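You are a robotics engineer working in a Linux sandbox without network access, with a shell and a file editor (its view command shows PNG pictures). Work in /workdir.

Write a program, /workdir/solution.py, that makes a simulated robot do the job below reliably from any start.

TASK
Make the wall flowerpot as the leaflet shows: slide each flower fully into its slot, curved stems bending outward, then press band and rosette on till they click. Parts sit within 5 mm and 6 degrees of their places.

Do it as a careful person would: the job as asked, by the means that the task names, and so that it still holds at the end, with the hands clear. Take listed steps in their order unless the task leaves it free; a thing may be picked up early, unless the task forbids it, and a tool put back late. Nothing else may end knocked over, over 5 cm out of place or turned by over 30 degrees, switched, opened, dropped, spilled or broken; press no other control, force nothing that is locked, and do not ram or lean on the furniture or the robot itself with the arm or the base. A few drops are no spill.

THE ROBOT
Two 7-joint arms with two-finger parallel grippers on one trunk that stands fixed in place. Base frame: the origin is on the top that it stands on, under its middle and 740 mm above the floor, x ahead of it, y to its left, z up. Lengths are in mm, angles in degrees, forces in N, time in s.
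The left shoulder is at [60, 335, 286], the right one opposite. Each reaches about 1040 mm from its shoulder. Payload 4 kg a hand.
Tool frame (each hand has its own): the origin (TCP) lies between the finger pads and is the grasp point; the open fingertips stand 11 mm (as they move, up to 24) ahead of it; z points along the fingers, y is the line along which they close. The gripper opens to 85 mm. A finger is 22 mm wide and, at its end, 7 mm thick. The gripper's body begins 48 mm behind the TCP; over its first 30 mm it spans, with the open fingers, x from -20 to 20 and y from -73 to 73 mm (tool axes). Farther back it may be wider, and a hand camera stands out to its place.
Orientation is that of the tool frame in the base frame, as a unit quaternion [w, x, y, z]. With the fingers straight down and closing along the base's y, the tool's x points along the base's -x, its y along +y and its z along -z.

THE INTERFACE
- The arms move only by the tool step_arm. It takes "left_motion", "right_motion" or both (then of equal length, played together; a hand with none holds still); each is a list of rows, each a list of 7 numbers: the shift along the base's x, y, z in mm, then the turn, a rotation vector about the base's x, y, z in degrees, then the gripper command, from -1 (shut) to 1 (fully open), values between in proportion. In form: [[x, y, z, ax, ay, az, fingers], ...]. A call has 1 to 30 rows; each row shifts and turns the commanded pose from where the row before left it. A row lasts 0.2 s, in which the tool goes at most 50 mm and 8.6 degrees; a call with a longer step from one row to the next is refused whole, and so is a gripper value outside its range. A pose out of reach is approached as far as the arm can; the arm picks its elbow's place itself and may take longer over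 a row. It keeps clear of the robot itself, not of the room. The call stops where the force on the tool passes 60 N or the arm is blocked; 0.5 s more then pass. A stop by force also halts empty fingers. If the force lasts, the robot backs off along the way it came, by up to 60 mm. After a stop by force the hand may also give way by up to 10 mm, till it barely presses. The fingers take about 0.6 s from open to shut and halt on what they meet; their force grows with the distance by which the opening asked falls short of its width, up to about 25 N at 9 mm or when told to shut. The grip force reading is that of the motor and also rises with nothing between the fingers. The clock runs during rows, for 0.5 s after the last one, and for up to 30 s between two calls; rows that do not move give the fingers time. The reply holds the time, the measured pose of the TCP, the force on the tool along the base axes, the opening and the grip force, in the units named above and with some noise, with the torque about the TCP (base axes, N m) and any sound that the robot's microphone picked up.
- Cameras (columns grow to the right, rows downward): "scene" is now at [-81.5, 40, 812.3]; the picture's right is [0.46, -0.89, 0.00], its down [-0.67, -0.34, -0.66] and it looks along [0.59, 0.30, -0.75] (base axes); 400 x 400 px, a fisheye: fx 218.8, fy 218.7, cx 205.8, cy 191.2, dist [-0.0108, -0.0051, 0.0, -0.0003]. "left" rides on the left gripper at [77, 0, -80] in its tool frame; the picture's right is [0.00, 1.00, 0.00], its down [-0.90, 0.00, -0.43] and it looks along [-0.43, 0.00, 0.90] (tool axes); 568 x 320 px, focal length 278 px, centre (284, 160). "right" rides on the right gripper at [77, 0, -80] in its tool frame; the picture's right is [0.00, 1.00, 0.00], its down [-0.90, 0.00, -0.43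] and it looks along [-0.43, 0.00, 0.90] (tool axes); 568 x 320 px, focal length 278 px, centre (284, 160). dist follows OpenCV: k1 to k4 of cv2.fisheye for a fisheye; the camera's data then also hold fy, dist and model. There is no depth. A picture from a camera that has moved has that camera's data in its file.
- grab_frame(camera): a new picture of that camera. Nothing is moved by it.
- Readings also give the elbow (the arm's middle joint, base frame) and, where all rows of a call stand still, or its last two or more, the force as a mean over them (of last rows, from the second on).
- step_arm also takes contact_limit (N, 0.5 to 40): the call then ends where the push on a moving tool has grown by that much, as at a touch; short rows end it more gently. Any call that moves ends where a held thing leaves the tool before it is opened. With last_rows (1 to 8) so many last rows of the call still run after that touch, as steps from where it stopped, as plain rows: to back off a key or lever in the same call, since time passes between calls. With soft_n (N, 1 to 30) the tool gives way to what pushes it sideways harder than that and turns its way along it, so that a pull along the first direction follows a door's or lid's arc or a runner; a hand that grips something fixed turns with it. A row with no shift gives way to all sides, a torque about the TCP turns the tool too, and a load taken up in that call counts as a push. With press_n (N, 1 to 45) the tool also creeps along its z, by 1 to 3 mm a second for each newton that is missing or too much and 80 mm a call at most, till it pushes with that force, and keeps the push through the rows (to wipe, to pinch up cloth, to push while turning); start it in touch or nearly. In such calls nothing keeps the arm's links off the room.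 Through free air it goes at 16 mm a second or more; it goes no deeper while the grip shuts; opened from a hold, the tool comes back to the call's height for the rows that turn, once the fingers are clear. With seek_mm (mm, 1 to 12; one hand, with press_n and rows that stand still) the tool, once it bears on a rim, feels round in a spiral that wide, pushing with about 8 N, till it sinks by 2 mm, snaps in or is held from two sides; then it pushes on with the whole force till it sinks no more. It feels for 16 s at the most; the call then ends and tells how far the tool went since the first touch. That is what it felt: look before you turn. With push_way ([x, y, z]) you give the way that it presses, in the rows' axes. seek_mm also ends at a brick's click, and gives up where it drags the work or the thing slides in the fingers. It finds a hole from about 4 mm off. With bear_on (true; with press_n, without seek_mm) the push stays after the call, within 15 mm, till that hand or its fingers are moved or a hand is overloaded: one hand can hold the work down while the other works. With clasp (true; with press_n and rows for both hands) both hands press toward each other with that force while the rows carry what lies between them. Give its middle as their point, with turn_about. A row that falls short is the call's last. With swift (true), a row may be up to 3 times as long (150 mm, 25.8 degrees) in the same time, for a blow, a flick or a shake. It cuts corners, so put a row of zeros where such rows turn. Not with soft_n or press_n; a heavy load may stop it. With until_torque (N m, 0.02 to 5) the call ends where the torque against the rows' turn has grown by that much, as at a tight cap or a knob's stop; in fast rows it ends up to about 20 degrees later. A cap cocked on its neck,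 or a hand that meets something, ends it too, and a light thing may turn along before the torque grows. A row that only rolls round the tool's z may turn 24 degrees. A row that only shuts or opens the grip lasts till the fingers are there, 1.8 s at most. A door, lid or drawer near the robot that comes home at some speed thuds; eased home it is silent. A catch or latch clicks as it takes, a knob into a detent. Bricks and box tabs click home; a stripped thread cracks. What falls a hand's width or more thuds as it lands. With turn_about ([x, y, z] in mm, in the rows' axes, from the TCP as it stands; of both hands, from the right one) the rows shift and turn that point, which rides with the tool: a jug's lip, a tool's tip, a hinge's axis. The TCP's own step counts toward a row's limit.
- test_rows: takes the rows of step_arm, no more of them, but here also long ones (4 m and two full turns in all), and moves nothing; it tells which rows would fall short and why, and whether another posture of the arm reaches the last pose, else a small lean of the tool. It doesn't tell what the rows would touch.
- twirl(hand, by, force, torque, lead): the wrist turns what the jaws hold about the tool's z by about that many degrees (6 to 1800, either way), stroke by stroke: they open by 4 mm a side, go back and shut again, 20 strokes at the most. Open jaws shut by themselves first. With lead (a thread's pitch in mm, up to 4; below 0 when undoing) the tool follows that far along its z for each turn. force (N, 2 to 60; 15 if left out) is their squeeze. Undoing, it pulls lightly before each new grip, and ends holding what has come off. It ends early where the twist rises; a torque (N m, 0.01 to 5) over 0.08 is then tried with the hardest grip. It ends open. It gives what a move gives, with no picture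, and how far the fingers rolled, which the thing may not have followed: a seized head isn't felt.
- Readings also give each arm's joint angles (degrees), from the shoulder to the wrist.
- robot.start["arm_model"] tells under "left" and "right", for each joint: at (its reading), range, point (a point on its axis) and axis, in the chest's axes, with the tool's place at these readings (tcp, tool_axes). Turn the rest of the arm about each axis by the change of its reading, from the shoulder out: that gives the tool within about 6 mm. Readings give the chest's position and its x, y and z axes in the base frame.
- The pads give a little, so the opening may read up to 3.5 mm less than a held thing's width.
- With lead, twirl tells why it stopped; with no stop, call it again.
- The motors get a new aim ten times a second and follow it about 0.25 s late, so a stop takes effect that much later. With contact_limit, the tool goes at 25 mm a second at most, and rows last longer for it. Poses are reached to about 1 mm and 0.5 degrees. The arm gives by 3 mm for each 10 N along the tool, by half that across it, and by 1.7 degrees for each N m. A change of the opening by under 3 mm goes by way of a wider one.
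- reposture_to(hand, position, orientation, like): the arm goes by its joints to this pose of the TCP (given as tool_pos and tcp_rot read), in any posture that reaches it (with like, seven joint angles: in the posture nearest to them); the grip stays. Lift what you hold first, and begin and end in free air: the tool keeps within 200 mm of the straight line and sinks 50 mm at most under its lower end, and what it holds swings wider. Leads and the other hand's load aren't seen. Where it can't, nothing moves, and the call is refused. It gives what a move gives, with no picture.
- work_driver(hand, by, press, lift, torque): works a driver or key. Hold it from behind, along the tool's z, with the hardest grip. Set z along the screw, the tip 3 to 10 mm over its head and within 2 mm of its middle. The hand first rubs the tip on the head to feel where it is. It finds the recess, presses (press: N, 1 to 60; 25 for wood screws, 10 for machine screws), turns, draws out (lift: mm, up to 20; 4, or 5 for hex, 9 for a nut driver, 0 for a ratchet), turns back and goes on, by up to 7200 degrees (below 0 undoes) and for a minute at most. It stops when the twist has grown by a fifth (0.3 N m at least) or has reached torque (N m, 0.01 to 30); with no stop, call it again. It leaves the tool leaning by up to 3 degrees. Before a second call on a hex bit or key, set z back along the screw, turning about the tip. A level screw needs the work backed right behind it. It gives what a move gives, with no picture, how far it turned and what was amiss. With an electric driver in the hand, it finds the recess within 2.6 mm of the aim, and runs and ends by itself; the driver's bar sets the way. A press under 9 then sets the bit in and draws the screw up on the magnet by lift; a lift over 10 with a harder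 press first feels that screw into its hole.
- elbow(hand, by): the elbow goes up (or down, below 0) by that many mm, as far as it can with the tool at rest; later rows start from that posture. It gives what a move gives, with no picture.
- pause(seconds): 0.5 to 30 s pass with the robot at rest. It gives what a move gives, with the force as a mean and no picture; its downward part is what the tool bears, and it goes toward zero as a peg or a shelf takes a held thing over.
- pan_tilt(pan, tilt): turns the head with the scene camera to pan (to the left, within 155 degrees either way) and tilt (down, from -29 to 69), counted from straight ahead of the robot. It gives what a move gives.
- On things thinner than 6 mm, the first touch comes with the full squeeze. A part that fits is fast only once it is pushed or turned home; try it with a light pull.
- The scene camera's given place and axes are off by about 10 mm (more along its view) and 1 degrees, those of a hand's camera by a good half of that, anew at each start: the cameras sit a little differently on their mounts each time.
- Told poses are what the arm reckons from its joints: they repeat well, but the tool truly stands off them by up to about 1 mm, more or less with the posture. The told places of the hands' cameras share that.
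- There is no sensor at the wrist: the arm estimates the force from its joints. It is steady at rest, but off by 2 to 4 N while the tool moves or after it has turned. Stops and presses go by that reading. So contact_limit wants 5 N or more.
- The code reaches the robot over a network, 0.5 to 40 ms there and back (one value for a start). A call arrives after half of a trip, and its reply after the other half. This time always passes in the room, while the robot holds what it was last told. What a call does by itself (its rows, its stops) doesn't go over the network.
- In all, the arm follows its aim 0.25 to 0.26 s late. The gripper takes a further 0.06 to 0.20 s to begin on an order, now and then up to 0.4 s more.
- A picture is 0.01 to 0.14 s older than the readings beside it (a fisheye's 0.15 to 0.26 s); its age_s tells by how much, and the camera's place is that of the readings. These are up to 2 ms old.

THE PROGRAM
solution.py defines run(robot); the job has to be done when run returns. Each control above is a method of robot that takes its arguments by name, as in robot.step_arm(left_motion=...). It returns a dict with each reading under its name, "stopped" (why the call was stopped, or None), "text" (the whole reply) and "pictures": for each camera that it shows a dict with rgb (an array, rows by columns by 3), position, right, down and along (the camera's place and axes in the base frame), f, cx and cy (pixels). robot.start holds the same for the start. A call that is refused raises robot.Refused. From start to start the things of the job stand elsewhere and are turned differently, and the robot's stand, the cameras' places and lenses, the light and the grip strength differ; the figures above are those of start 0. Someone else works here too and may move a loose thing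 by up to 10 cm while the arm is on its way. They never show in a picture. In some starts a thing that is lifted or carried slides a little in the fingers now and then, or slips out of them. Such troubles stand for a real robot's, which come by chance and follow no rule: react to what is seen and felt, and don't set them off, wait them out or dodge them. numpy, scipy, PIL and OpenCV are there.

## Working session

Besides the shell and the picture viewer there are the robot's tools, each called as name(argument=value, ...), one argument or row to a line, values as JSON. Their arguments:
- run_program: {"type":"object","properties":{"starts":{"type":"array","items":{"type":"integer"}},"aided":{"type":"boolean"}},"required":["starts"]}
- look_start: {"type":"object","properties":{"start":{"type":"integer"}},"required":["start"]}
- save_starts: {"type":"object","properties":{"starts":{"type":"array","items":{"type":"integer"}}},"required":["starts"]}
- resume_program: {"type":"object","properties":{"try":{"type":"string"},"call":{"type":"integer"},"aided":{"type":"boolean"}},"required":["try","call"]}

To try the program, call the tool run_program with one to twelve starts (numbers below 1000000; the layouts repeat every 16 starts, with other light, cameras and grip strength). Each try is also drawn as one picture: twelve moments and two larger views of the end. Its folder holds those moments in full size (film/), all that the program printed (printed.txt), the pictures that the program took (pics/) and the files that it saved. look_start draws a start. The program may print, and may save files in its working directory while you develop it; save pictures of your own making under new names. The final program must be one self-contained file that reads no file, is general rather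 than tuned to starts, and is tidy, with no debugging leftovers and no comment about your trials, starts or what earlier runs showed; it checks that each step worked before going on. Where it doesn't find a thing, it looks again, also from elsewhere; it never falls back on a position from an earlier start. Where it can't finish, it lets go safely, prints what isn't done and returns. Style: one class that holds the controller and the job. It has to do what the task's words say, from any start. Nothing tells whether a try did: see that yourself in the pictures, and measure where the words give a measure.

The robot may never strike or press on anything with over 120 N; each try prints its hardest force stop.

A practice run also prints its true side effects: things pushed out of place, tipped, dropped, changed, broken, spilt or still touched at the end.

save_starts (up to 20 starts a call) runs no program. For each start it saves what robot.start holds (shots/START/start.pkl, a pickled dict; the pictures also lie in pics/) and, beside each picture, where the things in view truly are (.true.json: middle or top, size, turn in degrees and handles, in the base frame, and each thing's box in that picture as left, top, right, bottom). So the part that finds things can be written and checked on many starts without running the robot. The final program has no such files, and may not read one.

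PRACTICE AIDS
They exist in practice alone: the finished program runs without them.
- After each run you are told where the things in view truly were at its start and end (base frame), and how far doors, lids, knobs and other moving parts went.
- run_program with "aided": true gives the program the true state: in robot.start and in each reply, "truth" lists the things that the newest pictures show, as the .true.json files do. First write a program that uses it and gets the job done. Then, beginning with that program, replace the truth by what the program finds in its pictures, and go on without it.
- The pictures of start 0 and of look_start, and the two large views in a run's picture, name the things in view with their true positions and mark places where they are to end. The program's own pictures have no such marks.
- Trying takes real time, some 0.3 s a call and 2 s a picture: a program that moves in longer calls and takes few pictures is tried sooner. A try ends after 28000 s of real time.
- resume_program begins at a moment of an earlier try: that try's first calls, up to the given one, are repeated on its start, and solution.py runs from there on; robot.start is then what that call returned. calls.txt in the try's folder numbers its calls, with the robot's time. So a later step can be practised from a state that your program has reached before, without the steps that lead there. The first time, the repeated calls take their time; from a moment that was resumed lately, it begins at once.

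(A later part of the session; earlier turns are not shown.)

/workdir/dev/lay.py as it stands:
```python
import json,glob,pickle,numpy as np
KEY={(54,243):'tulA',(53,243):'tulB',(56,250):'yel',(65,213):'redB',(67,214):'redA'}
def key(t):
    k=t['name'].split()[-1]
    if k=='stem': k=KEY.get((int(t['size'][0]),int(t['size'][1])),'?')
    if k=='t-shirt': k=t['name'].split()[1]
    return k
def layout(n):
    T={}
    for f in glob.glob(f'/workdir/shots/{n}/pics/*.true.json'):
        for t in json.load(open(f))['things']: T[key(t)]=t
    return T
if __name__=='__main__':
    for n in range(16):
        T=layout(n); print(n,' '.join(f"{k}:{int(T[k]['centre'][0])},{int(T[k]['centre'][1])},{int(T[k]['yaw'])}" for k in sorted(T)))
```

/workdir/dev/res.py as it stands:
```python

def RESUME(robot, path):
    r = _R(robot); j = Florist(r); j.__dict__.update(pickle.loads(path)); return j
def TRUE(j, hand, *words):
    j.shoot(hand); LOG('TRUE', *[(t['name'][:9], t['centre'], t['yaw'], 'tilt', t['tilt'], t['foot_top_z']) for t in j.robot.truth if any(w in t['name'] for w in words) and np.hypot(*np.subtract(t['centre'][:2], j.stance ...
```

```bash
cd /workdir && cat src/c_arms.py src/d_plan.py
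```

```text
# ---------------------------------------------------------------- the arms
# A stance of a hand is (x, y, heading, z, lean) of its TCP. The fingers close across the heading,
# the camera sits behind them, and a positive lean tips the wrist toward the heading.

SIDE = {"left": 1, "right": -1}
OTHER_HAND = {"left": "right", "right": "left"}
UPPER_ARM, FOREARM, WRIST_TO_TCP = 420.8, 314.3, 309.5
HAND_BALLS = np.array([(0, 0, 0, 20), (0, 40, -30, 22), (0, -40, -30, 22), (0, 48, -65, 26), (0, -48, -65, 26),
                       (0, 0, -70, 32), (80, 0, -88, 32), (45, 0, -115, 30), (0, 0, -120, 44), (0, 0, -180, 48),
                       (0, 0, -245, 52), (0, 0, -310, 55)], float)
LINK_BALLS = 14
COLUMNS = np.array([(60, 335, 50), (60, -335, 50), (0, 0, 55)], float)
KEEP_OUT = np.array([69, 69, 48])
COLUMN_BALLS = np.array([(x, y, z, radius) for x, y, radius in COLUMNS for z in range(20, 290, 40)])


def shoulder(hand):
    return np.array([60, 335 * SIDE[hand], 286.0])


def position(stances):
    return np.asarray(stances, float)[..., [0, 1, 3]]


def tool_axes(stances):
    heading, lean = np.radians(np.asarray(stances, float)[..., 2]), np.radians(np.asarray(stances, float)[..., 4])
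    y = np.stack([-np.sin(heading), np.cos(heading), 0 * lean], -1)
    z = -np.stack([np.sin(lean) * np.cos(heading), np.sin(lean) * np.sin(heading), np.cos(lean)], -1)
    return np.stack([np.cross(y, z), y, z], -1)


def stance_at(pose, local):
    """Stances given in the frame of a part, in the base frame; either argument may be an array."""
    pose, local = np.asarray(pose, float), np.asarray(local, float)
    place = placed(local.reshape(-1, 5)[:, :2], pose).reshape(pose.shape[:-1] + local.shape[:-1] + (2,))
    return np.stack(np.broadcast_arrays(place[..., 0], place[..., 1], wrap(pose[..., 2] + local[..., 2]),
                                        local[..., 3], local[..., 4]), -1)


def raised(stances, by):
    return stances + np.array([0, 0, 0, by, 0])


def turn_between(a, b, axis):
    return np.degrees(np.arctan2((np.cross(a, b) * axis).sum(-1), (a * b).sum(-1)))


def posture(hand, stances):
    """Joint angles that keep arm and tool in one plane, whether they are well in range, and the elbow's place."""
    axes = tool_axes(stances)
    wrist = position(stances) - WRIST_TO_TCP * axes[..., 2] - shoulder(hand)
    span = np.linalg.norm(wrist, axis=-1, keepdims=True)
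    hinge = unit(np.cross(wrist, axes[..., 2]))
    cos = np.clip((UPPER_ARM ** 2 + span ** 2 - FOREARM ** 2) / (2 * UPPER_ARM * span), -1, 1)
    upper = (cos * wrist + np.sqrt(1 - cos ** 2) * np.cross(wrist, hinge)) / span
    fore = unit(wrist - UPPER_ARM * upper)
    forward = np.sign((upper * wrist)[..., :2].sum(-1))
    azimuth = np.arctan2(forward * upper[..., 1], forward * upper[..., 0])
    level = np.stack([-np.sin(azimuth), np.cos(azimuth), 0 * azimuth], -1)
    side = SIDE[hand]
    joints = np.stack([-side * np.degrees(azimuth), forward * np.degrees(np.arccos(upper[..., 2])),
                       side * turn_between(level, hinge, upper), turn_between(upper, fore, hinge), 0 * azimuth,
                       turn_between(fore, axes[..., 2], hinge),
                       side * turn_between(hinge, -axes[..., 1], axes[..., 2])], -1)
    fine = ((span[..., 0] > 258) & (span[..., 0] < 715) & (np.hypot(wrist[..., 0], wrist[..., 1]) > 230)
            & (np.abs(joints[..., [0, 5, 6]]) < (150, 112, 165)).all(-1))
    return joints, fine, shoulder(hand) + UPPER_ARM * upper


def arm_balls(hand, stances):
    """Balls (centre, radius) that cover the hand, and then the forearm and the upper arm."""
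    in_hand = position(stances)[..., None, :] + HAND_BALLS[:, :3] @ np.swapaxes(tool_axes(stances), -1, -2)
    elbow = posture(hand, stances)[2][..., None, :]
    share = np.linspace(0, 1, LINK_BALLS // 2)[:, None]
    centres = np.concatenate([in_hand, elbow + share * (in_hand[..., -1:, :] - elbow),
                              elbow + share * (shoulder(hand) - elbow)], -2)
    radii = np.r_[HAND_BALLS[:, 3], np.full(LINK_BALLS, 56)]
    return np.concatenate([centres, np.broadcast_to(radii[:, None], centres.shape[:-1] + (1,))], -1)


def gap_between(balls, others):
    apart = np.linalg.norm(balls[..., :, None, :3] - others[..., None, :, :3], axis=-1)
    return (apart - balls[..., :, None, 3] - others[..., None, :, 3]).min((-1, -2))


def rest(hand):
    """Where a hand waits, off to its own side."""
    return np.array([290, 690 * SIDE[hand], 180 + 57 * SIDE[hand], 300, 0.0])


def viewpoints(point, headings, leans, height=260):
    """Stances from which the camera, at a height above a point on the table, has it mid-picture."""
    heading, lean = lattice(headings, leans).T
    cos, sin = np.cos(np.radians(lean)), np.sin(np.radians(lean))
    ahead = 77 * cos - 80 * sin - height * np.tan(np.radians(25.5 - lean))
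    return np.c_[point[0] + ahead * np.cos(np.radians(heading)), point[1] + ahead * np.sin(np.radians(heading)),
                 heading, height + 15 - 77 * sin - 80 * cos, lean]


# ---------------------------------------------------------------- grips

LIFT, HOVER = 65, 60


def grip(x, y, heading, lean, width, opening, floor=0):
    """A grip in a part's frame: the fingertips come down around (x, y), to 3 mm above the floor."""
    stance = np.array([x, y, heading, floor + 3 + 11 * abs(np.sin(np.radians(lean))), lean])
    stance[[0, 1, 3]] -= fingertips(width) * tool_axes(stance)[:, 2]
    corners = lattice((-12, 0, 12), np.outer((1, -1), opening / 2 + np.array([0, 7, 14])).ravel())
    return {"stance": stance, "width": width, "opening": opening, "at": x,
            "footprint": placed(corners, (x, y, heading))}


def shank_grips(name, leans):
    """Grips just short of the leaf; a positive lean tips the wrist toward the flower's head."""
    return [grip((84 if SLOTS[name] == 0 else 77) - 0.25 * max(lean, 0), 0, heading, lean * sign, 12, 26)
            for lean in leans for heading, sign in ((0, 1), (180, -1))]


def neck_grips(name, leans):
    """Grips between leaf and head, near the point where the flower balances."""
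    x, y, bend, width = {0: (149, 0, 0, 12), 16: (136, 2.6, 4.6, 12), 32: (144.5, 9.5, 23, 24)}[abs(SLOTS[name])]
    side = np.sign(SLOTS[name])
    return [grip(x - 0.12 * lean, y * side, bend * side + heading, lean * sign, width, width + 12)
            for lean in leans for heading, sign in ((0, 1), (180, -1))]


GRIPS = {name: neck_grips(name, (0, 20, -20)) + shank_grips(name, (0, 20, -20)) for name in SLOTS}
GRIPS["pot"] = [grip(*CENTRE_PEG[:2], heading, lean, 6, 30, PLATE - 1.5)
                for lean in (0, 12, -12) for heading in range(0, 360, 45)]
GRIPS["band"] = [grip(-3.7, 0, heading, lean, 28, 44) for lean in (0, 20, -20) for heading in (90, -90)]
GRIPS["rosette"] = [grip(0, 0, heading, lean, 40, 56) for lean in (0, 20, -20) for heading in range(0, 360, 36)]
HOLDS = np.array([grip(-17, 0, way + heading, lean * sign, 60, 60, PLATE - 3)["stance"] for lean in (20, 35)
                  for way in (180, 140, 220, 100, 260) for heading, sign in ((0, 1), (180, -1))])


# ---------------------------------------------------------------- the table

CELL, CORNER, CELLS = 10, np.array([-200, -900]), (90, 220)
LEVELS = np.arange(0, 301, 30)


def cell_of(points):
    index = np.rint((points[..., :2] - CORNER) / CELL).astype(int)
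    return np.clip(index[..., 0], 0, CELLS[0] - 1), np.clip(index[..., 1], 0, CELLS[1] - 1)


def chart_table(views, poses):
    """The table's front edge, and at each level the distance to what stands there besides the parts.

    Nothing reaches up to a point through which some view sees the bare table.
    """
    cells = lattice(*map(np.arange, CELLS)) * CELL + CORNER
    bodies = np.vstack([placed(PARTS[name]["body"], pose) for name, pose in poses.items()])
    clear = np.zeros((len(LEVELS), len(cells)), bool)
    for view in views:
        bare = (view["label"] == TABLE).astype(np.uint8)
        for height in (0, 15, 30):
            for u, v in project(view, np.c_[bodies, np.full(len(bodies), height)]):
                cv2.circle(bare, (round(u), round(v)), 7, 1, -1)
        bare = cv2.morphologyEx(cv2.medianBlur(bare, 7), cv2.MORPH_OPEN, np.ones((11, 11), np.uint8))
        for k, level in enumerate(LEVELS):
            clear[k] |= label_at({"label": bare}, project(view, np.c_[cells, np.full(len(cells), level)])) == 1
    clear, (x, y) = np.logical_or.accumulate(clear).reshape(-1, *CELLS), cells.T.reshape(2, *CELLS)
    among = (y[0] > bodies[:, 1].min()) & (y[0] < bodies[:, 1].max())
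    edge = np.percentile(np.where(ndimage.binary_opening(clear[0], np.ones((9, 1))), x, 0).max(0)[among], 30)
    end = bodies[:, 1].max() + 10
    clear |= (x >= edge - CELL) | ((y > end) & (x > 100))
    for cx, cy, radius in COLUMNS:
        clear &= np.hypot(x - cx, y - cy) > radius
    return {"edge": edge, "end": end,
            "room": np.array([ndimage.distance_transform_edt(level) * CELL - CELL / 2 for level in clear])}


def room(table, points, height=0):
    """How far points at a height are from what stands on the table."""
    return table["room"][(np.clip(height / LEVELS[1], 0, len(LEVELS) - 1).astype(int), *cell_of(points))]


def support(table, name, poses):
    """How far a part's weight bears inside the table's edge."""
    if name in SLOTS:
        return table["edge"] - compose(poses, BALANCE[name])[..., 0]
    return table["edge"] - placed(0.8 * PARTS[name]["body"][::4], poses)[..., 0].max(-1)


def fits_on_table(table, name, poses, margin):
    body = placed(PARTS[name]["body"][::4], poses)
    return ((support(table, name, poses) > 18) & (room(table, body).min(-1) > margin)
            & (body[..., 1].max(-1) < table["end"]))


def attainable(table, hand, stances, beside=None):
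    """Which stances the arm can take, clear of the room and of the other arm (at rest, unless given)."""
    stances = np.asarray(stances, float)
    fine = np.array(posture(hand, stances)[1])
    if fine.any():
        balls = arm_balls(hand, stances[fine])
        body = balls[:, 1:len(HAND_BALLS)]
        other = arm_balls(OTHER_HAND[hand], rest(OTHER_HAND[hand]) if beside is None else beside)
        to_columns = np.linalg.norm(balls[:, :len(HAND_BALLS), None, :2] - COLUMNS[:, :2], axis=-1)
        fine[fine] = (((room(table, body, body[..., 2] - 0.7 * body[..., 3]) - body[..., 3]).min(-1) > 5)
                      & (to_columns - HAND_BALLS[:, 3:] > KEEP_OUT).all((-1, -2))
                      & (gap_between(balls, other) > 18))
    return fine


def can_grip(table, hand, grip, poses):
    stances = stance_at(poses, grip["stance"])
    fine = attainable(table, hand, stances) & (room(table, placed(grip["footprint"], poses)).min(-1) > 0)
    fine[fine] = attainable(table, hand, raised(stances[fine], HOVER + PLATE))
    return fine


# ---------------------------------------------------------------- planning

def work_zone(pot, name):
    """The points of the table that the step with this part needs for itself."""
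    if name not in SLOTS:
        return placed(PARTS["pot"]["body"] * (1.2, 1.05), pot)
    shape = np.vstack([PARTS[name]["body"][::2], GRIPS[name][0]["footprint"], shank_grips(name, [0])[0]["footprint"]])
    radii = np.linspace(SEATED, mouth_radius(name, 6) + 10, 6)
    return np.concatenate([placed(shape, in_lane(pot, name, radius)) for radius in radii], -2)


def in_the_way(points, poses, margin):
    tree = cKDTree(points)
    return [name for name, pose in poses.items() if tree.query(placed(PARTS[name]["body"], pose))[0].min() < margin]


def lane_view(pot, name, heading):
    """Stances from which both the pot and the flower in its lane are seen."""
    middle = in_lane(pot, name, 185)
    return viewpoints(middle, [heading], (15, 5, 25, -5), 300)


def plan_slide(table, pot, name):
    """The best way to slide a flower in while the other hand holds the pot down, or None."""
    holds, best = stance_at(pot, HOLDS), None
    ends = np.array([lane_start(pot, name), in_lane(pot, name, SEATED)])
    for hand, holder in OTHER_HAND.items():
        usable = holds[attainable(table, holder, np.array([holds, raised(holds, HOVER)])).all(0)]
        if not len(usable):
            continue
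        holder_balls = arm_balls(holder, usable)
        for shank, neck in zip(shank_grips(name, (0, 15)), neck_grips(name, (0, 15))):
            if not (can_grip(table, hand, shank, ends).all() and can_grip(table, hand, neck, ends[1:]).all()):
                continue
            stances = np.vstack([stance_at(ends, shank["stance"]), stance_at(ends[1:], neck["stance"])])
            views = lane_view(pot, name, stances[0, 2])
            views = views[attainable(table, hand, views)]
            if not len(views) or np.ptp(posture(hand, stances)[0][:, 6]) > 90:
                continue
            balls = arm_balls(hand, np.vstack([stances, raised(stances, HOVER)]))
            gaps = gap_between(balls[:, None], holder_balls).min(0)
            view_gaps = gap_between(arm_balls(hand, views)[:, None],
                                    np.concatenate([holder_balls, arm_balls(holder, raised(usable, HOVER))], 1))
            gaps = np.minimum(gaps, view_gaps.max(0))
            merits = np.minimum(gaps, 45) - 0.5 * abs(shank["stance"][4]) - 0.2 * np.abs(usable[:, 4])
            k = merits.argmax()
            if gaps[k] > 18 and (best is None or merits[k] > best["merit"]):
                best = {"hand": hand, "shank": shank, "neck": neck, "hold": usable[k], "merit": merits[k],
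                        "view": views[(view_gaps[:, k] >= min(gaps[k], 30)).argmax()]}
    return best


def can_place(table, name, poses, hands=SIDE):
    return np.any([can_grip(table, hand, grip, poses) for hand in hands for grip in GRIPS[name]], 0)


def choose_site(table, poses):
    """Where to build: room for all flowers, work for both hands, and few parts to move away."""
    sites = np.vstack([poses["pot"], lattice(np.arange(40, table["edge"], 15), np.arange(-400, table["end"], 20),
                                             np.arange(-180, 180, 7.5))])
    sites = sites[fits_on_table(table, "pot", sites, 15)]
    for name in SLOTS:
        sites = sites[fits_on_table(table, name, lane_start(sites, name), 15)]
        sites = sites[fits_on_table(table, name, in_lane(sites, name, SEATED), 15)]
    for name in SLOTS:
        sites = sites[np.any([np.any([posture(hand, stance_at(in_lane(sites, name, 110), shank["stance"]))[1]
                                      for shank in shank_grips(name, (0, 15))], 0)
                              & np.any([posture(holder, stance_at(sites, hold))[1] for hold in HOLDS], 0)
                              for hand, holder in OTHER_HAND.items()], 0)]
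    slack = np.min([np.minimum(support(table, name, lane_start(sites, name)),
                               room(table, placed(PARTS[name]["body"][::4], lane_start(sites, name))).min(-1))
                    for name in SLOTS], 0)
    order, costs = list(PARTS), -np.minimum(slack, 50) / 20
    for k, name in enumerate(order[1:], 1):
        others = cKDTree(placed(PARTS[name]["body"], poses[name]))
        zone = np.vstack([work_zone((0, 0, 0), step)[::9] for step in order[:k]])
        costs += others.query(placed(zone, sites), distance_upper_bound=20)[0].min(-1) < 20
    found = []
    for k in np.argsort(costs):
        if len(found) >= 6 or (found and costs[k] > min(found)[0] + 0.5):
            break
        merits = []
        for name in reversed(SLOTS):
            plan = plan_slide(table, sites[k], name)
            if plan is None:
                break
            merits.append(plan["merit"])
        else:
            if all(can_place(table, name, compose(sites[k:k + 1], ON_PEGS.get(name, (0, 0, 0))))[0]
                   for name in ("pot", *ON_PEGS)):
                found.append((costs[k] + (41 - min(merits)) / 20, k))
    return sites[min(found)[1]] if found else None


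def between(start, end, share):
    """Stances on the straight way from one to another, turning the short way round."""
    change = end - start
    change[..., 2] = wrap(change[..., 2])
    return start[..., None, :] + share[:, None] * change[..., None, :]


def plan_way(table, hand, name, grip, start, goal):
    """Stances through which a lifted part stays over the table and clear of what stands on it, or None."""
    first, last = raised(stance_at([start, goal], grip["stance"]), LIFT)
    grid = lattice(np.arange(100, table["edge"], 35), np.arange(-400, table["end"], 50), np.arange(-180, 180, 30))
    stops = np.vstack([first, np.c_[grid, np.tile(first[3:], (len(grid), 1))]])
    stops = stops[posture(hand, stops)[1]]
    lengths = sum(np.hypot(*(stops - end)[:, :2].T) + np.abs(wrap((stops - end)[:, 2])) for end in (first, last))
    lengths[0] = 0
    in_hand = relative(grip["stance"], (0, 0, 0))
    for batch in np.split(stops[np.argsort(lengths)], (1, 30, 100, 200, 400, 700))[:-1]:
        share = np.linspace(0, 1, 16)
        ways = np.concatenate([between(first, batch, share), between(batch, last, share)], 1)
        loads = compose(ways[..., :3], in_hand)
        slack = np.minimum(room(table, placed(PARTS[name]["body"][::4], loads), LIFT).min(-1),
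                           support(table, name, loads))
        fine = ((slack >= np.minimum(15, slack[:, [0, -1]].min(-1, keepdims=True) - 1)).all(-1)
                & (np.abs(np.diff(posture(hand, ways)[0][..., 6])) < 60).all(-1))
        fine[fine] = attainable(table, hand, ways[fine]).all(-1)
        if fine.any():
            return np.array([first, batch[fine.argmax()], last])
    return None


def grips_for(table, name, poses):
    """The ways to pick a part up where it lies, the plainest first: (hand, grip, parts under the fingers)."""
    others = {other: pose for other, pose in poses.items() if other != name}
    ways = [(hand, grip, in_the_way(placed(grip["footprint"], poses[name]), others, 5))
            for grip in GRIPS[name] for hand in SIDE if can_grip(table, hand, grip, poses[name][None])[0]]
    return sorted(ways, key=lambda way: len(way[2]))


def plan_carry(table, name, poses, goals, ways):
    """How to take a part to the first of some goals that can be reached in one go, or None."""
    for goal in goals:
        for hand, grip, crowding in ways:
            if can_grip(table, hand, grip, goal[None])[0]:
                way = plan_way(table, hand, name, grip, poses[name], goal)
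                if way is not None:
                    return {"hand": hand, "grip": grip, "goal": goal, "way": way, "crowding": crowding}
    return None


def plan_parking(table, name, poses, reserved, final, ways):
    """How to put a part down at a free spot from which it can later be taken to its final pose, or None."""
    taken = np.zeros(CELLS, bool)
    for points in reserved + [placed(PARTS[n]["body"], pose) for n, pose in poses.items() if n != name]:
        taken[cell_of(points)] = True
    free = ndimage.distance_transform_edt(~ndimage.binary_closing(taken)) * CELL
    turns = [0] if name == "rosette" else np.arange(-180, 180, 15)
    spots = lattice(np.arange(20, table["edge"] + 20, 20), np.arange(-500, table["end"], 20), poses[name][2] + np.array(turns))
    spots = spots[fits_on_table(table, name, spots, 15) & (support(table, name, spots) > 35)]
    shape = np.vstack([PARTS[name]["body"][::3], GRIPS[name][0]["footprint"]])
    slack = free[cell_of(placed(shape, spots))].min(-1)
    costs = (np.hypot(*(spots - poses[name])[:, :2].T) + np.abs(wrap(spots[:, 2] - poses[name][2]))
             - 12 * np.minimum(slack, 40))
    spots = spots[slack >= 20][np.argsort(costs[slack >= 20])]
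    onward = [(hand, grip) for hand in SIDE for grip in GRIPS[name] if can_grip(table, hand, grip, final[None])[0]]
    for batch in np.split(spots, range(200, len(spots), 200)):
        for options in (ways, onward):
            batch = batch[np.any([can_grip(table, *option[:2], batch) for option in options], 0)]
        for spot in batch[:40:5]:
            if plan_carry(table, name, {name: spot}, [final], [(*option, []) for option in onward
                                                               if can_grip(table, *option, spot[None])[0]]):
                plan = plan_carry(table, name, poses, [spot], ways)
                if plan:
                    return plan
    return None
```

```bash
cd /workdir && cat src/e_job.py; cat dev/dbg.py dev/mk.sh dev/mkres.sh
```

```text
# ---------------------------------------------------------------- the job

ORDER = list(PARTS)
SURVEYS = ({"left": (160, 480, 800), "right": (-480, -160, 160)}, {"left": (50, 320, 640, 880), "right": (-320, 0)})


class Florist:
    """Drives the robot through the leaflet's steps, looking before and after each of them."""

    def __init__(self, robot):
        self.robot, self.state = robot, robot.start
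        self.aim = {hand: self.tool(hand) for hand in SIDE}
        self.stance = dict.fromkeys(SIDE)
        self.fingers = dict.fromkeys(SIDE, 1.0)
        self.mounts = {hand: np.zeros(6) for hand in SIDE}
        self.poses, self.clicked = {}, set()
        self.table = self.site = None
        self.clicks = 0

    # ------------------------------------------------------------ moving

    def tool(self, hand):
        w, x, y, z = self.state[hand + "_tcp_rot"]
        return np.array(self.state[hand + "_tool_pos"], float), Rotation.from_quat([x, y, z, w]).as_matrix()

    def command(self, hand, stance, control, /, **arguments):
        """Makes a call that takes a hand to a stance; tells whether it ran to its end."""
        self.state = control(**arguments)
        self.clicks += self.state["text"].lower().count("click")
        if self.state["stopped"] or "press_n" in arguments:
            self.aim[hand] = self.tool(hand)
            x, y, z = self.aim[hand][0]
            self.stance[hand] = np.array([x, y, stance[2], z, stance[4]])
        else:
            self.aim[hand], self.stance[hand] = (position(stance), tool_axes(stance)), np.array(stance)
        return not self.state["stopped"]

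    def swing(self, hand, stance):
        """Goes to a stance by the joints, in the planned posture."""
        x, y, z, w = Rotation.from_matrix(tool_axes(stance)).as_quat().tolist()
        return self.command(hand, stance, self.robot.reposture_to, hand=hand, position=position(stance).tolist(),
                            orientation=[w, x, y, z], like=np.clip(posture(hand, stance)[0], -174, 174).tolist())

    def move(self, hand, stance, step=30, **options):
        """Goes straight to a stance."""
        shift = position(stance) - self.aim[hand][0]
        turn = Rotation.from_matrix(tool_axes(stance) @ self.aim[hand][1].T).as_rotvec(degrees=True)
        count = min(30, int(max(np.linalg.norm(shift) / step, np.linalg.norm(turn) / 5)) + 1)
        rows = [[*(shift / count).tolist(), *(turn / count).tolist(), self.fingers[hand]]] * count
        return self.command(hand, stance, self.robot.step_arm, **{hand + "_motion": rows}, **options)

    def stay(self, hand, rows=1, **options):
        return self.command(hand, self.stance[hand], self.robot.step_arm,
                            **{hand + "_motion": [[0] * 6 + [self.fingers[hand]]] * rows}, **options)

    def set_fingers(self, hand, opening):
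        order = float(np.clip(opening / 42.5 - 1, -1, 1))
        if order != self.fingers[hand]:
            self.fingers[hand] = order
            self.stay(hand)

    def rise(self, hand):
        """Takes a hand that is low straight up, above all parts."""
        if self.stance[hand][3] < 85:
            self.move(hand, raised(self.stance[hand], HOVER))

    def retire(self, hand):
        if self.stance[hand] is None or not np.allclose(self.stance[hand], rest(hand)):
            self.swing(hand, rest(hand))

    # ------------------------------------------------------------ seeing

    def shoot(self, hand):
        other = OTHER_HAND[hand]
        balls = [COLUMN_BALLS, arm_balls(hand, self.stance[hand])[-LINK_BALLS // 2:], arm_balls(other, self.stance[other])]
        return {"hand": hand, "picture": self.robot.grab_frame(camera=hand)["pictures"][hand], "tool": self.tool(hand),
                "opening": self.state[hand + "_opening"], "robot": np.vstack(balls)}

    def look(self, hand):
        return make_view(self.shoot(hand), self.mounts[hand])

    def solid(self, name, pose, lift=0):
        """The points around a part, for masking what it hides."""
        outline = placed(PARTS[name]["body"] if name != "pot" else POT_OUTLINE, pose)
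        return np.vstack([np.c_[outline, np.full(len(outline), lift + z)] for z in (0, PARTS[name]["top"])])

    def level(self, name):
        """The height at which a part lies."""
        on_pot = name in ON_PEGS and near(self.poses[name], compose(self.poses["pot"], ON_PEGS[name]), 25, 360)
        return PLATE if on_pot else 0

    def sight(self, view, name):
        """Fits a part near where it is believed to be; tells whether it is there."""
        if name == "pot":
            covers = [self.solid(n, self.poses[n], PLATE) for n in ON_PEGS if self.level(n)]
        else:
            covers = [self.solid("pot", self.poses["pot"])] if name in SLOTS else []
        fit = follow(hiding(view, covers), name, self.poses[name], self.level(name))
        if is_sound(fit):
            self.poses[name] = fit["pose"]
        return is_sound(fit)

    def notice(self, view, name):
        """Takes note of parts that have moved; tells whether the one looked for was among them."""
        found = False
        for other, fit in detect(view, ORDER).items():
            if other == name and fit["seen"] > 0.7 and fit["score"] > LEAST_SCORE.get(name, 0.65):
                self.poses[name], found = fit["pose"], True
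            elif fit["seen"] > 0.9 and fit["score"] > 0.8 and not near(fit["pose"], self.poses[other], 12, 360):
                self.poses[other] = fit["pose"]
        return found

    def inspect(self, hand, name, towards, height=260):
        """Looks at a part from above, from the posture nearest to a stance; tells whether it was seen there."""
        middle = placed([PARTS[name]["body"].mean(0)], self.poses[name])[0]
        stances = viewpoints(middle, towards[2] + np.arange(0, 360, 20), (15, 0, 30, -15), height)
        stances = stances[attainable(self.table, hand, stances)]
        if not len(stances):
            return False
        self.retire(OTHER_HAND[hand])
        turn = np.abs(posture(hand, stances)[0][:, 6] - posture(hand, towards)[0][6])
        self.swing(hand, stances[(turn + 2 * np.abs(stances[:, 4] - 15)).argmin()])
        self.set_fingers(hand, 85)
        view = self.look(hand)
        seen = self.sight(view, name)
        self.notice(view, None if seen else name)
        return seen or self.sight(view, name)

    def find(self, hand, name, towards):
        """Finds a part again: where it was, then from higher up and other sides, then all over the table."""
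        turned = towards + (0, 0, 90, 0, 0)
        if not (self.inspect(hand, name, towards) or self.inspect(hand, name, turned, 380)
                or any(self.notice(make_view(shot, self.mounts[shot["hand"]]), name)
                       for stops in SURVEYS for shot in self.scan(stops))):
            raise RuntimeError(f"the {name} is nowhere to be seen")

    def scan(self, stops, hands=SIDE):
        """Yields pictures from high up that together cover the table."""
        for hand in hands:
            self.retire(OTHER_HAND[hand])
            self.set_fingers(hand, 85)
            for y in stops[hand]:
                self.swing(hand, np.array([370, y, 180, 420, 5]))
                yield self.shoot(hand)

    def sightings(self, shots):
        views = [make_view(shot, self.mounts[shot["hand"]]) for shot in shots]
        return [(view, name, fit) for view in views for name, fit in detect(view, ORDER).items()
                if fit["seen"] > 0.6 and fit["score"] > LEAST_SCORE.get(name, 0.65)]

    def circle_round(self, hand, sightings):
        """Pictures of one part from several sides, which reveal how the camera sits on its mount."""
        rings = []
        for _, name, fit in sightings:
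            ring = viewpoints(placed([PARTS[name]["body"].mean(0)], fit["pose"])[0], np.arange(0, 360, 15), [15], 280)
            joints, fine, _ = posture(hand, ring)
            fine &= (ring[:, 0] > 150) & (gap_between(arm_balls(hand, ring),
                                                      arm_balls(OTHER_HAND[hand], rest(OTHER_HAND[hand]))) > 30)
            if name not in ON_PEGS and fine.sum() > 3:
                rings.append((fine.sum() + 2 * (name == "pot"), ring[fine][np.argsort(joints[fine, 6])]))
        ring = max(rings, key=lambda entry: entry[0])[1] if rings else []
        for k in np.linspace(1, len(ring) - 2, 4).round().astype(int) if rings else []:
            self.swing(hand, ring[k])
            yield self.shoot(hand)

    def survey(self):
        """Calibrates both hand cameras, finds all parts and charts the table."""
        high, close = [], []
        for hand in SIDE:
            high += self.scan(SURVEYS[0], [hand])
            close += self.circle_round(hand, self.sightings(high))
        for _ in range(2):
            sightings = self.sightings(high + close)
            self.mounts = calibrate([s for s in sightings if s[1] != "rosette" and s[2]["score"] > 0.7], self.mounts)
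        for stops in (SURVEYS[1], None):
            for _, name, fit in sorted(self.sightings(high + close), key=lambda s: s[2]["score"] - 0.1 * s[2]["spread"]):
                self.poses[name] = fit["pose"]
            if len(self.poses) == len(PARTS):
                break
            if stops is None:
                raise RuntimeError("not found: " + ", ".join(name for name in ORDER if name not in self.poses))
            high += self.scan(stops)
        self.table = chart_table([make_view(shot, self.mounts[shot["hand"]]) for shot in high], self.poses)

    # ------------------------------------------------------------ handling

    def take(self, hand, name, grip):
        """From above the part, closes the fingers on it where it lies; tells whether they hold it."""
        pose = self.poses[name]
        self.swing(hand, raised(stance_at(pose, grip["stance"]), HOVER))
        if not (self.sight(self.look(hand), name) and near(self.poses[name], pose, 15, 10, PERIOD.get(name, 360))):
            return False
        stance = stance_at(self.poses[name], grip["stance"])
        self.set_fingers(hand, grip["opening"])
        self.move(hand, raised(stance, 26))
        if self.move(hand, stance, contact_limit=8):
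            self.set_fingers(hand, 0)
            if self.holds(hand, grip):
                return True
        self.release(hand, grip)
        return False

    def holds(self, hand, grip):
        return abs(self.state[hand + "_opening"] - grip["width"]) < 4.5

    def release(self, hand, grip):
        self.set_fingers(hand, grip["opening"])
        self.rise(hand)
        self.set_fingers(hand, 85)

    def carry(self, name, plan):
        """Picks a part up and takes it along the planned way; tells whether it is still held at its end."""
        hand, grip, way = plan["hand"], plan["grip"], plan["way"]
        planned = self.poses[name]
        self.find(hand, name, way[0])
        if not (near(self.poses[name], planned, 12, 8, PERIOD.get(name, 360)) and self.take(hand, name, grip)):
            return False
        return self.go_along(name, plan, way)

    def go_along(self, name, plan, way):
        """Lifts the held part and takes it along a way; tells whether it is still held at the end."""
        hand, grip = plan["hand"], plan["grip"]
        self.move(hand, raised(self.stance[hand], way[0, 3] - self.stance[hand][3]), 12)
        for start, end in zip(way, way[1:]):
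            count = int(np.ceil(max(np.hypot(*(end - start)[:2]) / 130, abs(wrap(end[2] - start[2])) / 45)))
            for stance in between(start, end, np.arange(1, count + 1) / max(count, 1)):
                if self.holds(hand, grip):
                    self.swing(hand, stance)
                    self.poses[name] = compose(self.stance[hand][:3], relative(grip["stance"], (0, 0, 0)))
        if not self.holds(hand, grip):
            self.release(hand, grip)
            self.find(hand, name, self.stance[hand])
            return False
        return True

    def lower(self, hand, height):
        """Goes straight down; tells whether the hand got near that height before it met something."""
        for _ in range(2):
            if self.stance[hand][3] > height + 6:
                self.move(hand, raised(self.stance[hand], height - self.stance[hand][3]), contact_limit=8)
        return self.stance[hand][3] <= height + 6

    def put_down(self, name, plan):
        """Sets the held part down; if something lies under it, takes it back to where it came from."""
        hand, grip = plan["hand"], plan["grip"]
        if not self.lower(hand, grip["stance"][3] + 0.5):
            if not self.go_along(name, plan, plan["way"][::-1]):
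                return
            self.lower(hand, grip["stance"][3] + 0.5)
        self.release(hand, grip)
        self.find(hand, name, self.stance[hand])

    def hold_pot(self, hand, stance):
        """Presses the pot down with the fingertips and keeps it so; tells whether that worked."""
        pose = self.poses["pot"]
        self.set_fingers(hand, 60)
        self.swing(hand, raised(stance, HOVER))
        if not (self.sight(self.look(hand), "pot") and near(self.poses["pot"], pose, 8, 5)):
            return False
        self.move(hand, raised(stance, 12))
        self.move(hand, raised(stance, -2), 2, contact_limit=6)
        self.stay(hand, 6, press_n=18, push_way=[0, 0, -1], bear_on=True)
        return abs(self.stance[hand][3] - stance[3]) < 5

    def offset(self, name):
        """A flower's tip along and across its slot from where it belongs, and its turn."""
        return relative(in_lane(self.poses["pot"], name, SEATED), self.poses[name])

    def is_seated(self, name):
        along, across, turn = self.offset(name)
        return abs(along) < 2.5 and abs(across) < 4 and abs(turn) < 4.5

    def is_lined_up(self, name):
        along, across, turn = self.offset(name)
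        return -6 < along < mouth_radius(name, 6) - SEATED + 22 and abs(across) < 10 and abs(turn) < 7

    def watch_lane(self, name, plan):
        """Measures the pot and the flower in its lane; tells whether both are as the plan expects."""
        hand, pot = plan["hand"], self.poses["pot"]
        if not np.allclose(self.stance[hand], plan["view"]):
            self.swing(hand, plan["view"])
        self.set_fingers(hand, 85)
        view = self.look(hand)
        return (self.sight(view, "pot") and self.sight(view, name) and near(self.poses["pot"], pot, 10, 5)
                and self.is_lined_up(name))

    def slide_in(self, name):
        """One hand holds the pot down while the other slides the flower along the table into its slot."""
        plan = plan_slide(self.table, self.poses["pot"], name)
        if plan is None:
            raise RuntimeError(f"the hands can't get at the slot of the {name}")
        hand, holder = plan["hand"], OTHER_HAND[plan["hand"]]
        self.retire(holder)
        as_planned = self.watch_lane(name, plan) and self.hold_pot(holder, plan["hold"])
        for pushes in range(4):
            as_planned = as_planned and self.watch_lane(name, plan)
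            if not as_planned or self.is_seated(name) or pushes == 3:
                break
            radius = SEATED + self.offset(name)[0]
            deepest = mouth_radius(name, 14) + 14 - plan["shank"]["at"]
            grip = plan["shank"] if radius > deepest + 8 and pushes == 0 else plan["neck"]
            if self.take(hand, name, grip):
                pot, stance = self.poses["pot"], grip["stance"]
                if grip is plan["shank"]:
                    self.move(hand, raised(stance_at(in_lane(pot, name, radius), stance), 0.3), 3)
                    goal = raised(stance_at(in_lane(pot, name, max(deepest, SEATED - OVERTRAVEL)), stance), 0.3)
                else:
                    push = in_lane(pot, name, SEATED - OVERTRAVEL) - in_lane(pot, name, radius)
                    goal = self.stance[hand] + (*push[:2], 0, 0, 0)
                start = self.stance[hand]
                self.move(hand, goal, 2.5, contact_limit=12)
                self.poses[name] = in_lane(pot, name, radius - np.hypot(*(self.stance[hand] - start)[:2]))
                self.release(hand, grip)
        self.rise(holder)
        self.retire(holder)
        if not as_planned:
            self.find(hand, "pot", plan["view"])
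            self.find(hand, name, plan["view"])

    def press_on(self, name, plan):
        """Sets the band or the rosette, held above the pot, on its pegs and presses till it clicks."""
        hand, grip = plan["hand"], plan["grip"]
        self.move(hand, raised(self.stance[hand], HOVER + PLATE - LIFT))
        view = self.look(hand)
        lift = self.tool(hand)[0][2] - grip["stance"][3]
        fit = follow(view, name, self.poses[name], lift)
        pot_seen = self.sight(hiding(view, [self.solid(name, fit["pose"], lift)]), "pot")
        goal = compose(self.poses["pot"], ON_PEGS[name])
        goal[2] = fit["pose"][2] + wrap(goal[2] - fit["pose"][2], PERIOD.get(name, 360))
        x, y, _ = self.tool(hand)[0]
        held = np.r_[relative(fit["pose"], (x, y, self.stance[hand][2])), grip["stance"][3:]]
        stance = raised(stance_at(goal, held), PLATE)
        clicks = self.clicks
        self.move(hand, raised(stance, 13))
        self.move(hand, raised(stance, 0), 1, contact_limit=8)
        self.stay(hand, 10, press_n=25, push_way=[0, 0, -1])
        self.release(hand, grip)
        self.poses[name] = goal
        self.clicked.add(name)
        self.find(hand, name, stance)

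    # ------------------------------------------------------------ the steps

    def goal(self, name):
        if name == "pot":
            return self.site
        return lane_start(self.poses["pot"], name) if name in SLOTS else compose(self.poses["pot"], ON_PEGS[name])

    def is_done(self, name):
        if name == "pot":
            return near(self.poses["pot"], self.site, 8, 3) or any(map(self.is_seated, SLOTS))
        return self.is_seated(name) if name in SLOTS else name in self.clicked

    def put_aside(self, name, ways=None):
        """Moves a part to a spot that no step before its own needs, and from which a hand can bring it on."""
        pot = self.poses["pot"] if self.is_done("pot") else self.site
        reserved = [work_zone(pot, step) for step in ORDER[:ORDER.index(name)]]
        final = pot if name == "pot" else lane_start(pot, name) if name in SLOTS else compose(pot, ON_PEGS[name])
        plan = plan_parking(self.table, name, self.poses, reserved, final, grips_for(self.table, name, self.poses))
        if plan is None:
            raise RuntimeError(f"there is no way to move the {name}")
        if self.carry(name, plan):
            self.put_down(name, plan)

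    def advance(self, name):
        """Does the next thing that the step with this part needs."""
        loose = {other: self.poses[other] for other in ORDER[1:] if other != name and not self.is_done(other)}
        blocking = in_the_way(work_zone(self.site if name == "pot" else self.poses["pot"], name), loose, 8)
        if blocking and name not in ON_PEGS:
            return self.put_aside(blocking[0])
        if name in SLOTS and self.is_lined_up(name):
            return self.slide_in(name)
        plan = plan_carry(self.table, name, self.poses, [self.goal(name)], grips_for(self.table, name, self.poses))
        if plan is None:
            return self.put_aside(name)
        if self.carry(name, plan):
            self.press_on(name, plan) if name in ON_PEGS else self.put_down(name, plan)

    def build(self):
        self.survey()
        self.site = choose_site(self.table, self.poses)
        for _ in range(30):
            name = next((name for name in ORDER if not self.is_done(name)), None)
            if name is None:
                break
            self.advance(name)
        for hand in SIDE:
            self.retire(hand)


def run(robot):
    Florist(robot).build()


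# ---- practice-only logging
import pickle, time, traceback
_f = open('log.txt', 'w'); _n = [0, 0]; _depth = [0]
def _fmt(x):
    if isinstance(x, np.ndarray): return '[' + ' '.join(f'{v:.1f}' for v in x.ravel()[:15]) + ']'
    if isinstance(x, (float, np.floating)): return f'{x:.2f}'
    if isinstance(x, dict): return '{' + ' '.join(f'{k}={_fmt(v)}' for k, v in x.items() if k in ('hand', 'goal', 'stance', 'grip', 'hold', 'merit', 'pose', 'score', 'seen', 'spread', 'crowding', 'left', 'right')) + '}'
    return str(x)
def LOG(*a): print('  ' * _depth[0] + ' '.join(map(_fmt, a)), file=_f, flush=True)
class _R:
    def __init__(s, r): s.r = r; s.start = r.start; s.Refused = r.Refused; s.truth = None
    def __getattr__(s, k):
        def call(**kw):
            try: o = getattr(s.r, k)(**kw)
            except s.r.Refused as e: LOG('REFUSED', k, kw.get('position'), e); raise
            _n[1] += 1
            if k == 'grab_frame': s.truth = o.get('truth'); return o
            h = kw.get('hand') or ('left' if 'left_motion' in kw else 'right')
            ex = {q: v for q, v in o.items() if q not in s.start and q != 'truth' and 'mean force' not in q and 'joints allow' not in q}
            LOG('.', _n[1], k[:4], h[0], o['clock'], o[h + '_tool_pos'], 'F', o[h + '_wrist_force'], 'op', o[h + '_opening'], *[f'{q}={v}' for q, v in kw.items() if q in ('contact_limit', 'press_n', 'seek_mm')], *(['STOP', o['stopped'][11:20] + '..' + o['stopped'][-50:]] if o['stopped'] else []), *([str(ex)] if ex else []))
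            return o
        return call
def _trace(name):
    g = getattr(Florist, name)
    def w(self, *a, **k):
        LOG('>', name, *a); _depth[0] += 1
        if name == 'advance': pickle.dump({q: v for q, v in self.__dict__.items() if q not in ('robot', 'state')}, open(f'state{_n[1]}.pkl', 'wb')); LOG('@call', _n[1])
        try: r = g(self, *a, **k)
        finally: _depth[0] -= 1
        if r is not None: LOG('<', name, r)
        if name == 'survey': LOG('mounts', self.mounts, 'edge', self.table['edge'], *[f'{k} {_fmt(v)}' for k, v in self.poses.items()])
        if name == 'watch_lane': LOG('OFFSET', a[0], self.offset(a[0]), 'pot', self.poses['pot'])
        return r
    setattr(Florist, name, w)
for _k in 'survey find take carry put_down hold_pot watch_lane slide_in press_on put_aside advance final_look press_home scan_for'.split():
    if hasattr(Florist, _k): _trace(_k)
_shoot = Florist.shoot
def _s(self, hand):
    shot = _shoot(self, hand); nm = f'p{_n[0]:03d}'; _n[0] += 1
    pickle.dump({'shot': shot, 'mount': self.mounts[hand], 'truth': self.robot.truth, 'poses': dict(self.poses)}, open(nm + '.pkl', 'wb')); LOG('pic', nm, hand)
    return shot
Florist.shoot = _s
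_follow = follow
def follow(view, name, pose, lift=0, *a, **k):
    f = _follow(view, name, pose, lift, *a, **k); LOG('fit', name, f, 'moved', relative(pose, f['pose']), 'lift', float(lift)); return f
_run = run
def run(robot):
    try: _run(_R(robot))
    except Exception: LOG(traceback.format_exc()); print("EXC", traceback.format_exc()[-150:])
cd /workdir; cat src/[a-e]_*.py > final.py; cat final.py dev/dbg.py $1 > solution.py; python -m py_compile solution.py
# usage: mkres.sh statefile script
cd /workdir; python - "$1" > /tmp/st.py <<'P'
import sys,zlib,base64
print("import zlib,base64\nSTATE=zlib.decompress(base64.b64decode(%r))"%base64.b64encode(zlib.compress(open(sys.argv[1],'rb').read())))
P
sh dev/mk.sh "dev/res.py /tmp/st.py $2"
```

View /workdir/start0/pics/000_scene.png

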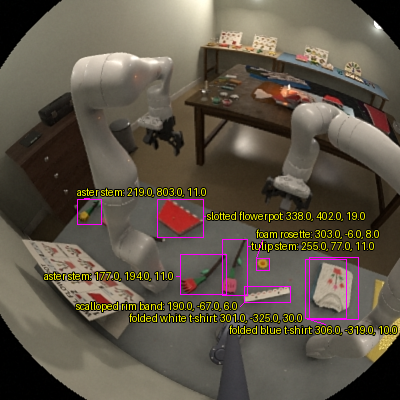

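```bash
cd /workdir && ls runs runs/016* pics | head -80; cat dev/t.py dev/res.py; cat /tmp/t7.py; nproc
```

```text
pics:

runs:
002_start1
003_start6
004_start2
005_start2
006_start2
007_start2
008_start2
009_start2
010_start2
011_start2
012_start0
012_start1
012_start2
012_start3
012_start4
012_start5
012_start6
012_start7
013_start10
013_start11
013_start12
013_start13
013_start14
013_start15
013_start8
013_start9
014_start0
014_start1
014_start2
014_start3
014_start4
014_start5
014_start6
014_start7
015_start0
015_start2
016_start0
016_start2
017_start0
018_start10

runs/016_start0:
calls.txt
film
film.png
log.txt
p000.pkl
p001.pkl
p002.pkl
p003.pkl
p004.pkl
p005.pkl
p006.pkl
p007.pkl
p008.pkl
p009.pkl
p010.pkl
p011.pkl
p012.pkl
p013.pkl
p014.pkl
p015.pkl
p016.pkl
p017.pkl
p018.pkl
p019.pkl
p020.pkl
p021.pkl
p022.pkl
p023.pkl
p024.pkl
p025.pkl
p026.pkl
p027.pkl
p028.pkl
p029.pkl
p030.pkl
import sys,glob,pickle,time,os,types
sys.path.insert(0,'/workdir/dev')
for f in sorted(glob.glob('/workdir/src/[a-d]_*.py')): exec(compile(open(f).read(),f,'exec'))
np.set_printoptions(suppress=True,linewidth=200,precision=2)
NAME={'yel':'yellow aster','tulA':'left tulip','tulB':'right tulip','redB':'left aster','redA':'right aster','flowerpot':'pot','band':'band','rosette':'rosette'}
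TIPB={'yel':(0,-125),'redB':(26.5,-106.5),'redA':(-27.5,-107),'tulA':(21,-121.5),'tulB':(-20.5,-121.5),'band':(0,3)}
from lay import key as tkey
def true_poses(things):
    out={}
    for t in things or []:
        k=tkey(t)
        if k in NAME: out[NAME[k]]=compose((*t['centre'][:2],t['yaw']),(*TIPB.get(k,(0,0)),90))
    return out
def q2R(q): return Rotation.from_quat([*q[1:],q[0]]).as_matrix()
def loadv(f,mount=None,hand=None):
    d=pickle.load(open(f,'rb'))
    if 'shot' in d: shot=d['shot']
    else:
        s=d['state']; p=d['pic']; h=hand or min(('left','right'),key=lambda h:np.linalg.norm(np.subtract(s[h+'_tool_pos'],p['position'])))
        B=[COLUMN_BALLS]+[np.c_[np.linspace(shoulder(k),s[k+'_elbow'],7),np.full(7,56)] for k in SIDE]
        shot=dict(hand=h,picture=p,tool=(np.array(s[h+'_tool_pos']),q2R(s[h+'_tcp_rot'])),opening=s[h+'_opening'],robot=np.vstack(B))
    if mount is None: mount=d.get('mount',np.zeros(6))
    if isinstance(mount,dict): mount=mount[shot['hand']]
    v=make_view(shot,mount); v['truth']=true_poses(d.get('truth')); v['d']=d; return v
PAL=np.array([(0,0,90),(120,120,120),(255,0,0),(255,100,200),(255,230,0),(255,130,0),(0,200,0),(130,70,20),(255,255,255),(0,0,0),(0,90,90)],np.uint8)
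def draw(v,fits={},lab=True,s=1):
    im=(255*(v['rgb']/255)**.7).astype(np.uint8); im=cv2.resize(im,None,fx=s,fy=s,interpolation=cv2.INTER_CUBIC)
    hid=cv2.resize((v['label']==HIDDEN).astype(np.uint8),None,fx=s,fy=s,interpolation=0); im[cv2.morphologyEx(hid,cv2.MORPH_GRADIENT,np.ones((2,2)))>0]=(0,160,160)
    for n,f in fits.items():
        e=f['edges']; err=edge_errors(v,e,f['pose'])[0] if len(e) else []
        for (x,y),r in zip((e[:,:2]+.5)*s,err): cv2.circle(im,(int(x),int(y)),0 if s<2 else 1,(0,255,255) if abs(r)<.7 else (255,0,255),-1)
        x,y=project(v,np.r_[f['pose'][:2],15])*s
        cv2.putText(im,f"{n[:7]} {f['score']:.2f}",(int(np.clip(x,0,480*s)),int(np.clip(y,10,315*s))),0,.4,(255,255,0))
    return np.hstack([im,cv2.resize(PAL[v['label']],None,fx=s,fy=s,interpolation=0)]) if lab else im
def sheet(ims,cols,out='/tmp/m.png'):
    ims=list(ims); ims+=[ims[0]*0]*(-len(ims)%cols)
    cv2.imwrite(out,np.vstack([np.hstack(ims[i:i+cols]) for i in range(0,len(ims),cols)])[:,:,::-1])
COL={RED:(220,0,0),PINK:(255,100,200),YELLOW:(220,190,0),WHITE:(0,150,255)}
def plot(table,poses,site=None,s=.3,txt='',extra=()):
    h=(table['room']<0).sum(0); im=np.stack([np.where(h>0,200-h*12,255)]*3,-1).astype(np.uint8)
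    im=cv2.resize(im,None,fx=10*s,fy=10*s,interpolation=0); P=lambda p:(int((p[1]-CORNER[1]+5)*s),int((p[0]-CORNER[0]+5)*s))
    cv2.line(im,P((table['edge'],-900)),P((table['edge'],table['end'])),(0,0,0))
    if site is not None:
        for n in ('pot',*SLOTS):
            for p in work_zone(site,n): cv2.circle(im,P(p),0,(120,220,120),-1)
    for n,q in poses.items():
        for p in placed(PARTS[n]['body'],q): cv2.circle(im,P(p),0,COL[PARTS[n]['colour']],-1)
    for p in extra: cv2.circle(im,P(p),1,(0,0,255),-1)
    im=np.ascontiguousarray(im[int(60*s):int(720*s),int(350*s):int(2020*s)][::-1,::-1]); cv2.putText(im,txt,(3,12),0,.4,(0,0,200)); im[-1]=0; im[:,-1]=0; return im

def RESUME(robot, path):
    r = _R(robot); j = Florist(r); j.__dict__.update(pickle.loads(path)); return j
def TRUE(j, hand, *words):
    j.shoot(hand); LOG('TRUE', *[(t['name'][:9], t['centre'], t['yaw'], 'tilt', t['tilt'], t['foot_top_z']) for t in j.robot.truth if any(w in t['name'] for w in words) and np.hypot(*np.subtract(t['centre'][:2], j.stance[hand][:2])) < 200])
exec(open('/workdir/dev/t.py').read())
TB=pickle.load(open('dev/tables.pkl','rb')); ims=[]
try: SS=pickle.load(open('/tmp/sites.pkl','rb'))
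except: SS={n:choose_site(tb,T) for n,(tb,T) in TB.items()}; pickle.dump(SS,open('/tmp/sites.pkl','wb'))
order=list(PARTS)
for n,(tb,T) in TB.items():
    site=SS[n]; T=dict(T); t=time.time(); log=[]
    goal=lambda k: site if k=='pot' else lane_start(site,k) if k in SLOTS else compose(site,ON_PEGS[k])
    i=0
    while i<8 and len(log)<30:
        k=order[i]; loose={o:T[o] for o in order[i+1:]}
        b=in_the_way(work_zone(site,k),loose,10); plan=None
        if not b:
            ways=grips_for(tb,k,T); plan=plan_carry(tb,k,T,[goal(k)],ways)
        if plan: T[k]=in_lane(site,k,SEATED) if k in SLOTS else goal(k); i+=1; m=k
        else:
            m=b[0] if b else k
            plan=plan_parking(tb,m,T,[work_zone(site,o) for o in order[:order.index(m)]],goal(m),grips_for(tb,m,T))
            if not plan: log.append('FAIL '+m); break
            T[m]=plan['goal']
        log.append(('' if m==k and i>order.index(k) else 'P:' if b else 'R:')+''.join(w[0] for w in m.split())+'/'+plan['hand'][0]+(str(int(plan['grip']['stance'][4])) if plan['grip']['stance'][4] else '')+('!' if plan['crowding'] else '')+('S' if m in SLOTS and plan['grip']['at']<100 else ''))
    print(n,round(time.time()-t,1),len(log),' '.join(log),flush=True)
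2
```

run_program(
  starts=[0],
  aided=true,
)

```text
start 0: the program ran to its end; ended at 470 s after 222 calls; force stops 0; side effects: wp pot on the floor; picture: runs/019_start0/film.png
truly, at the start (base frame, mm): slotted flowerpot middle [338.0, 402.0, 19.0], turned -101.0 degrees; tulip stem middle [255.0, 77.0, 11.0], turned 91.0 degrees; aster stem middle [219.0, 803.0, 11.0], turned 84.0 degrees; tulip stem middle [265.0, 688.0, 11.0], turned 93.0 degrees; aster stem middle [177.0, 194.0, 11.0], turned 78.0 degrees; scalloped rim band middle [190.0, -67.0, 6.0], turned 123.0 degrees; foam rosette middle [303.0, -6.0, 8.0], turned 7.0 degrees; folded white t-shirt middle [301.0, -325.0, 30.0], turned 91.0 degrees; folded blue t-shirt middle [306.0, -319.0, 10.0], turned 89.0 degrees
truly, at the end (base frame, mm): slotted flowerpot middle [843.0, 292.0, -721.0], turned 161.0 degrees; aster stem middle [163.0, 484.0, 11.0], turned 16.0 degrees; tulip stem middle [255.0, 77.0, 11.0], turned 91.0 degrees; aster stem middle [297.0, 631.0, 11.0], turned 25.0 degrees; tulip stem middle [408.0, 150.0, 11.0], turned 42.0 degrees; aster stem middle [177.0, 194.0, 11.0], turned 78.0 degrees; scalloped rim band middle [190.0, -67.0, 6.0], turned 123.0 degrees; foam rosette middle [303.0, -6.0, 8.0], turned 7.0 degrees
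EXC ~~~~~~~~~~~~^^
Refused: it found no way there; nothing moved
```

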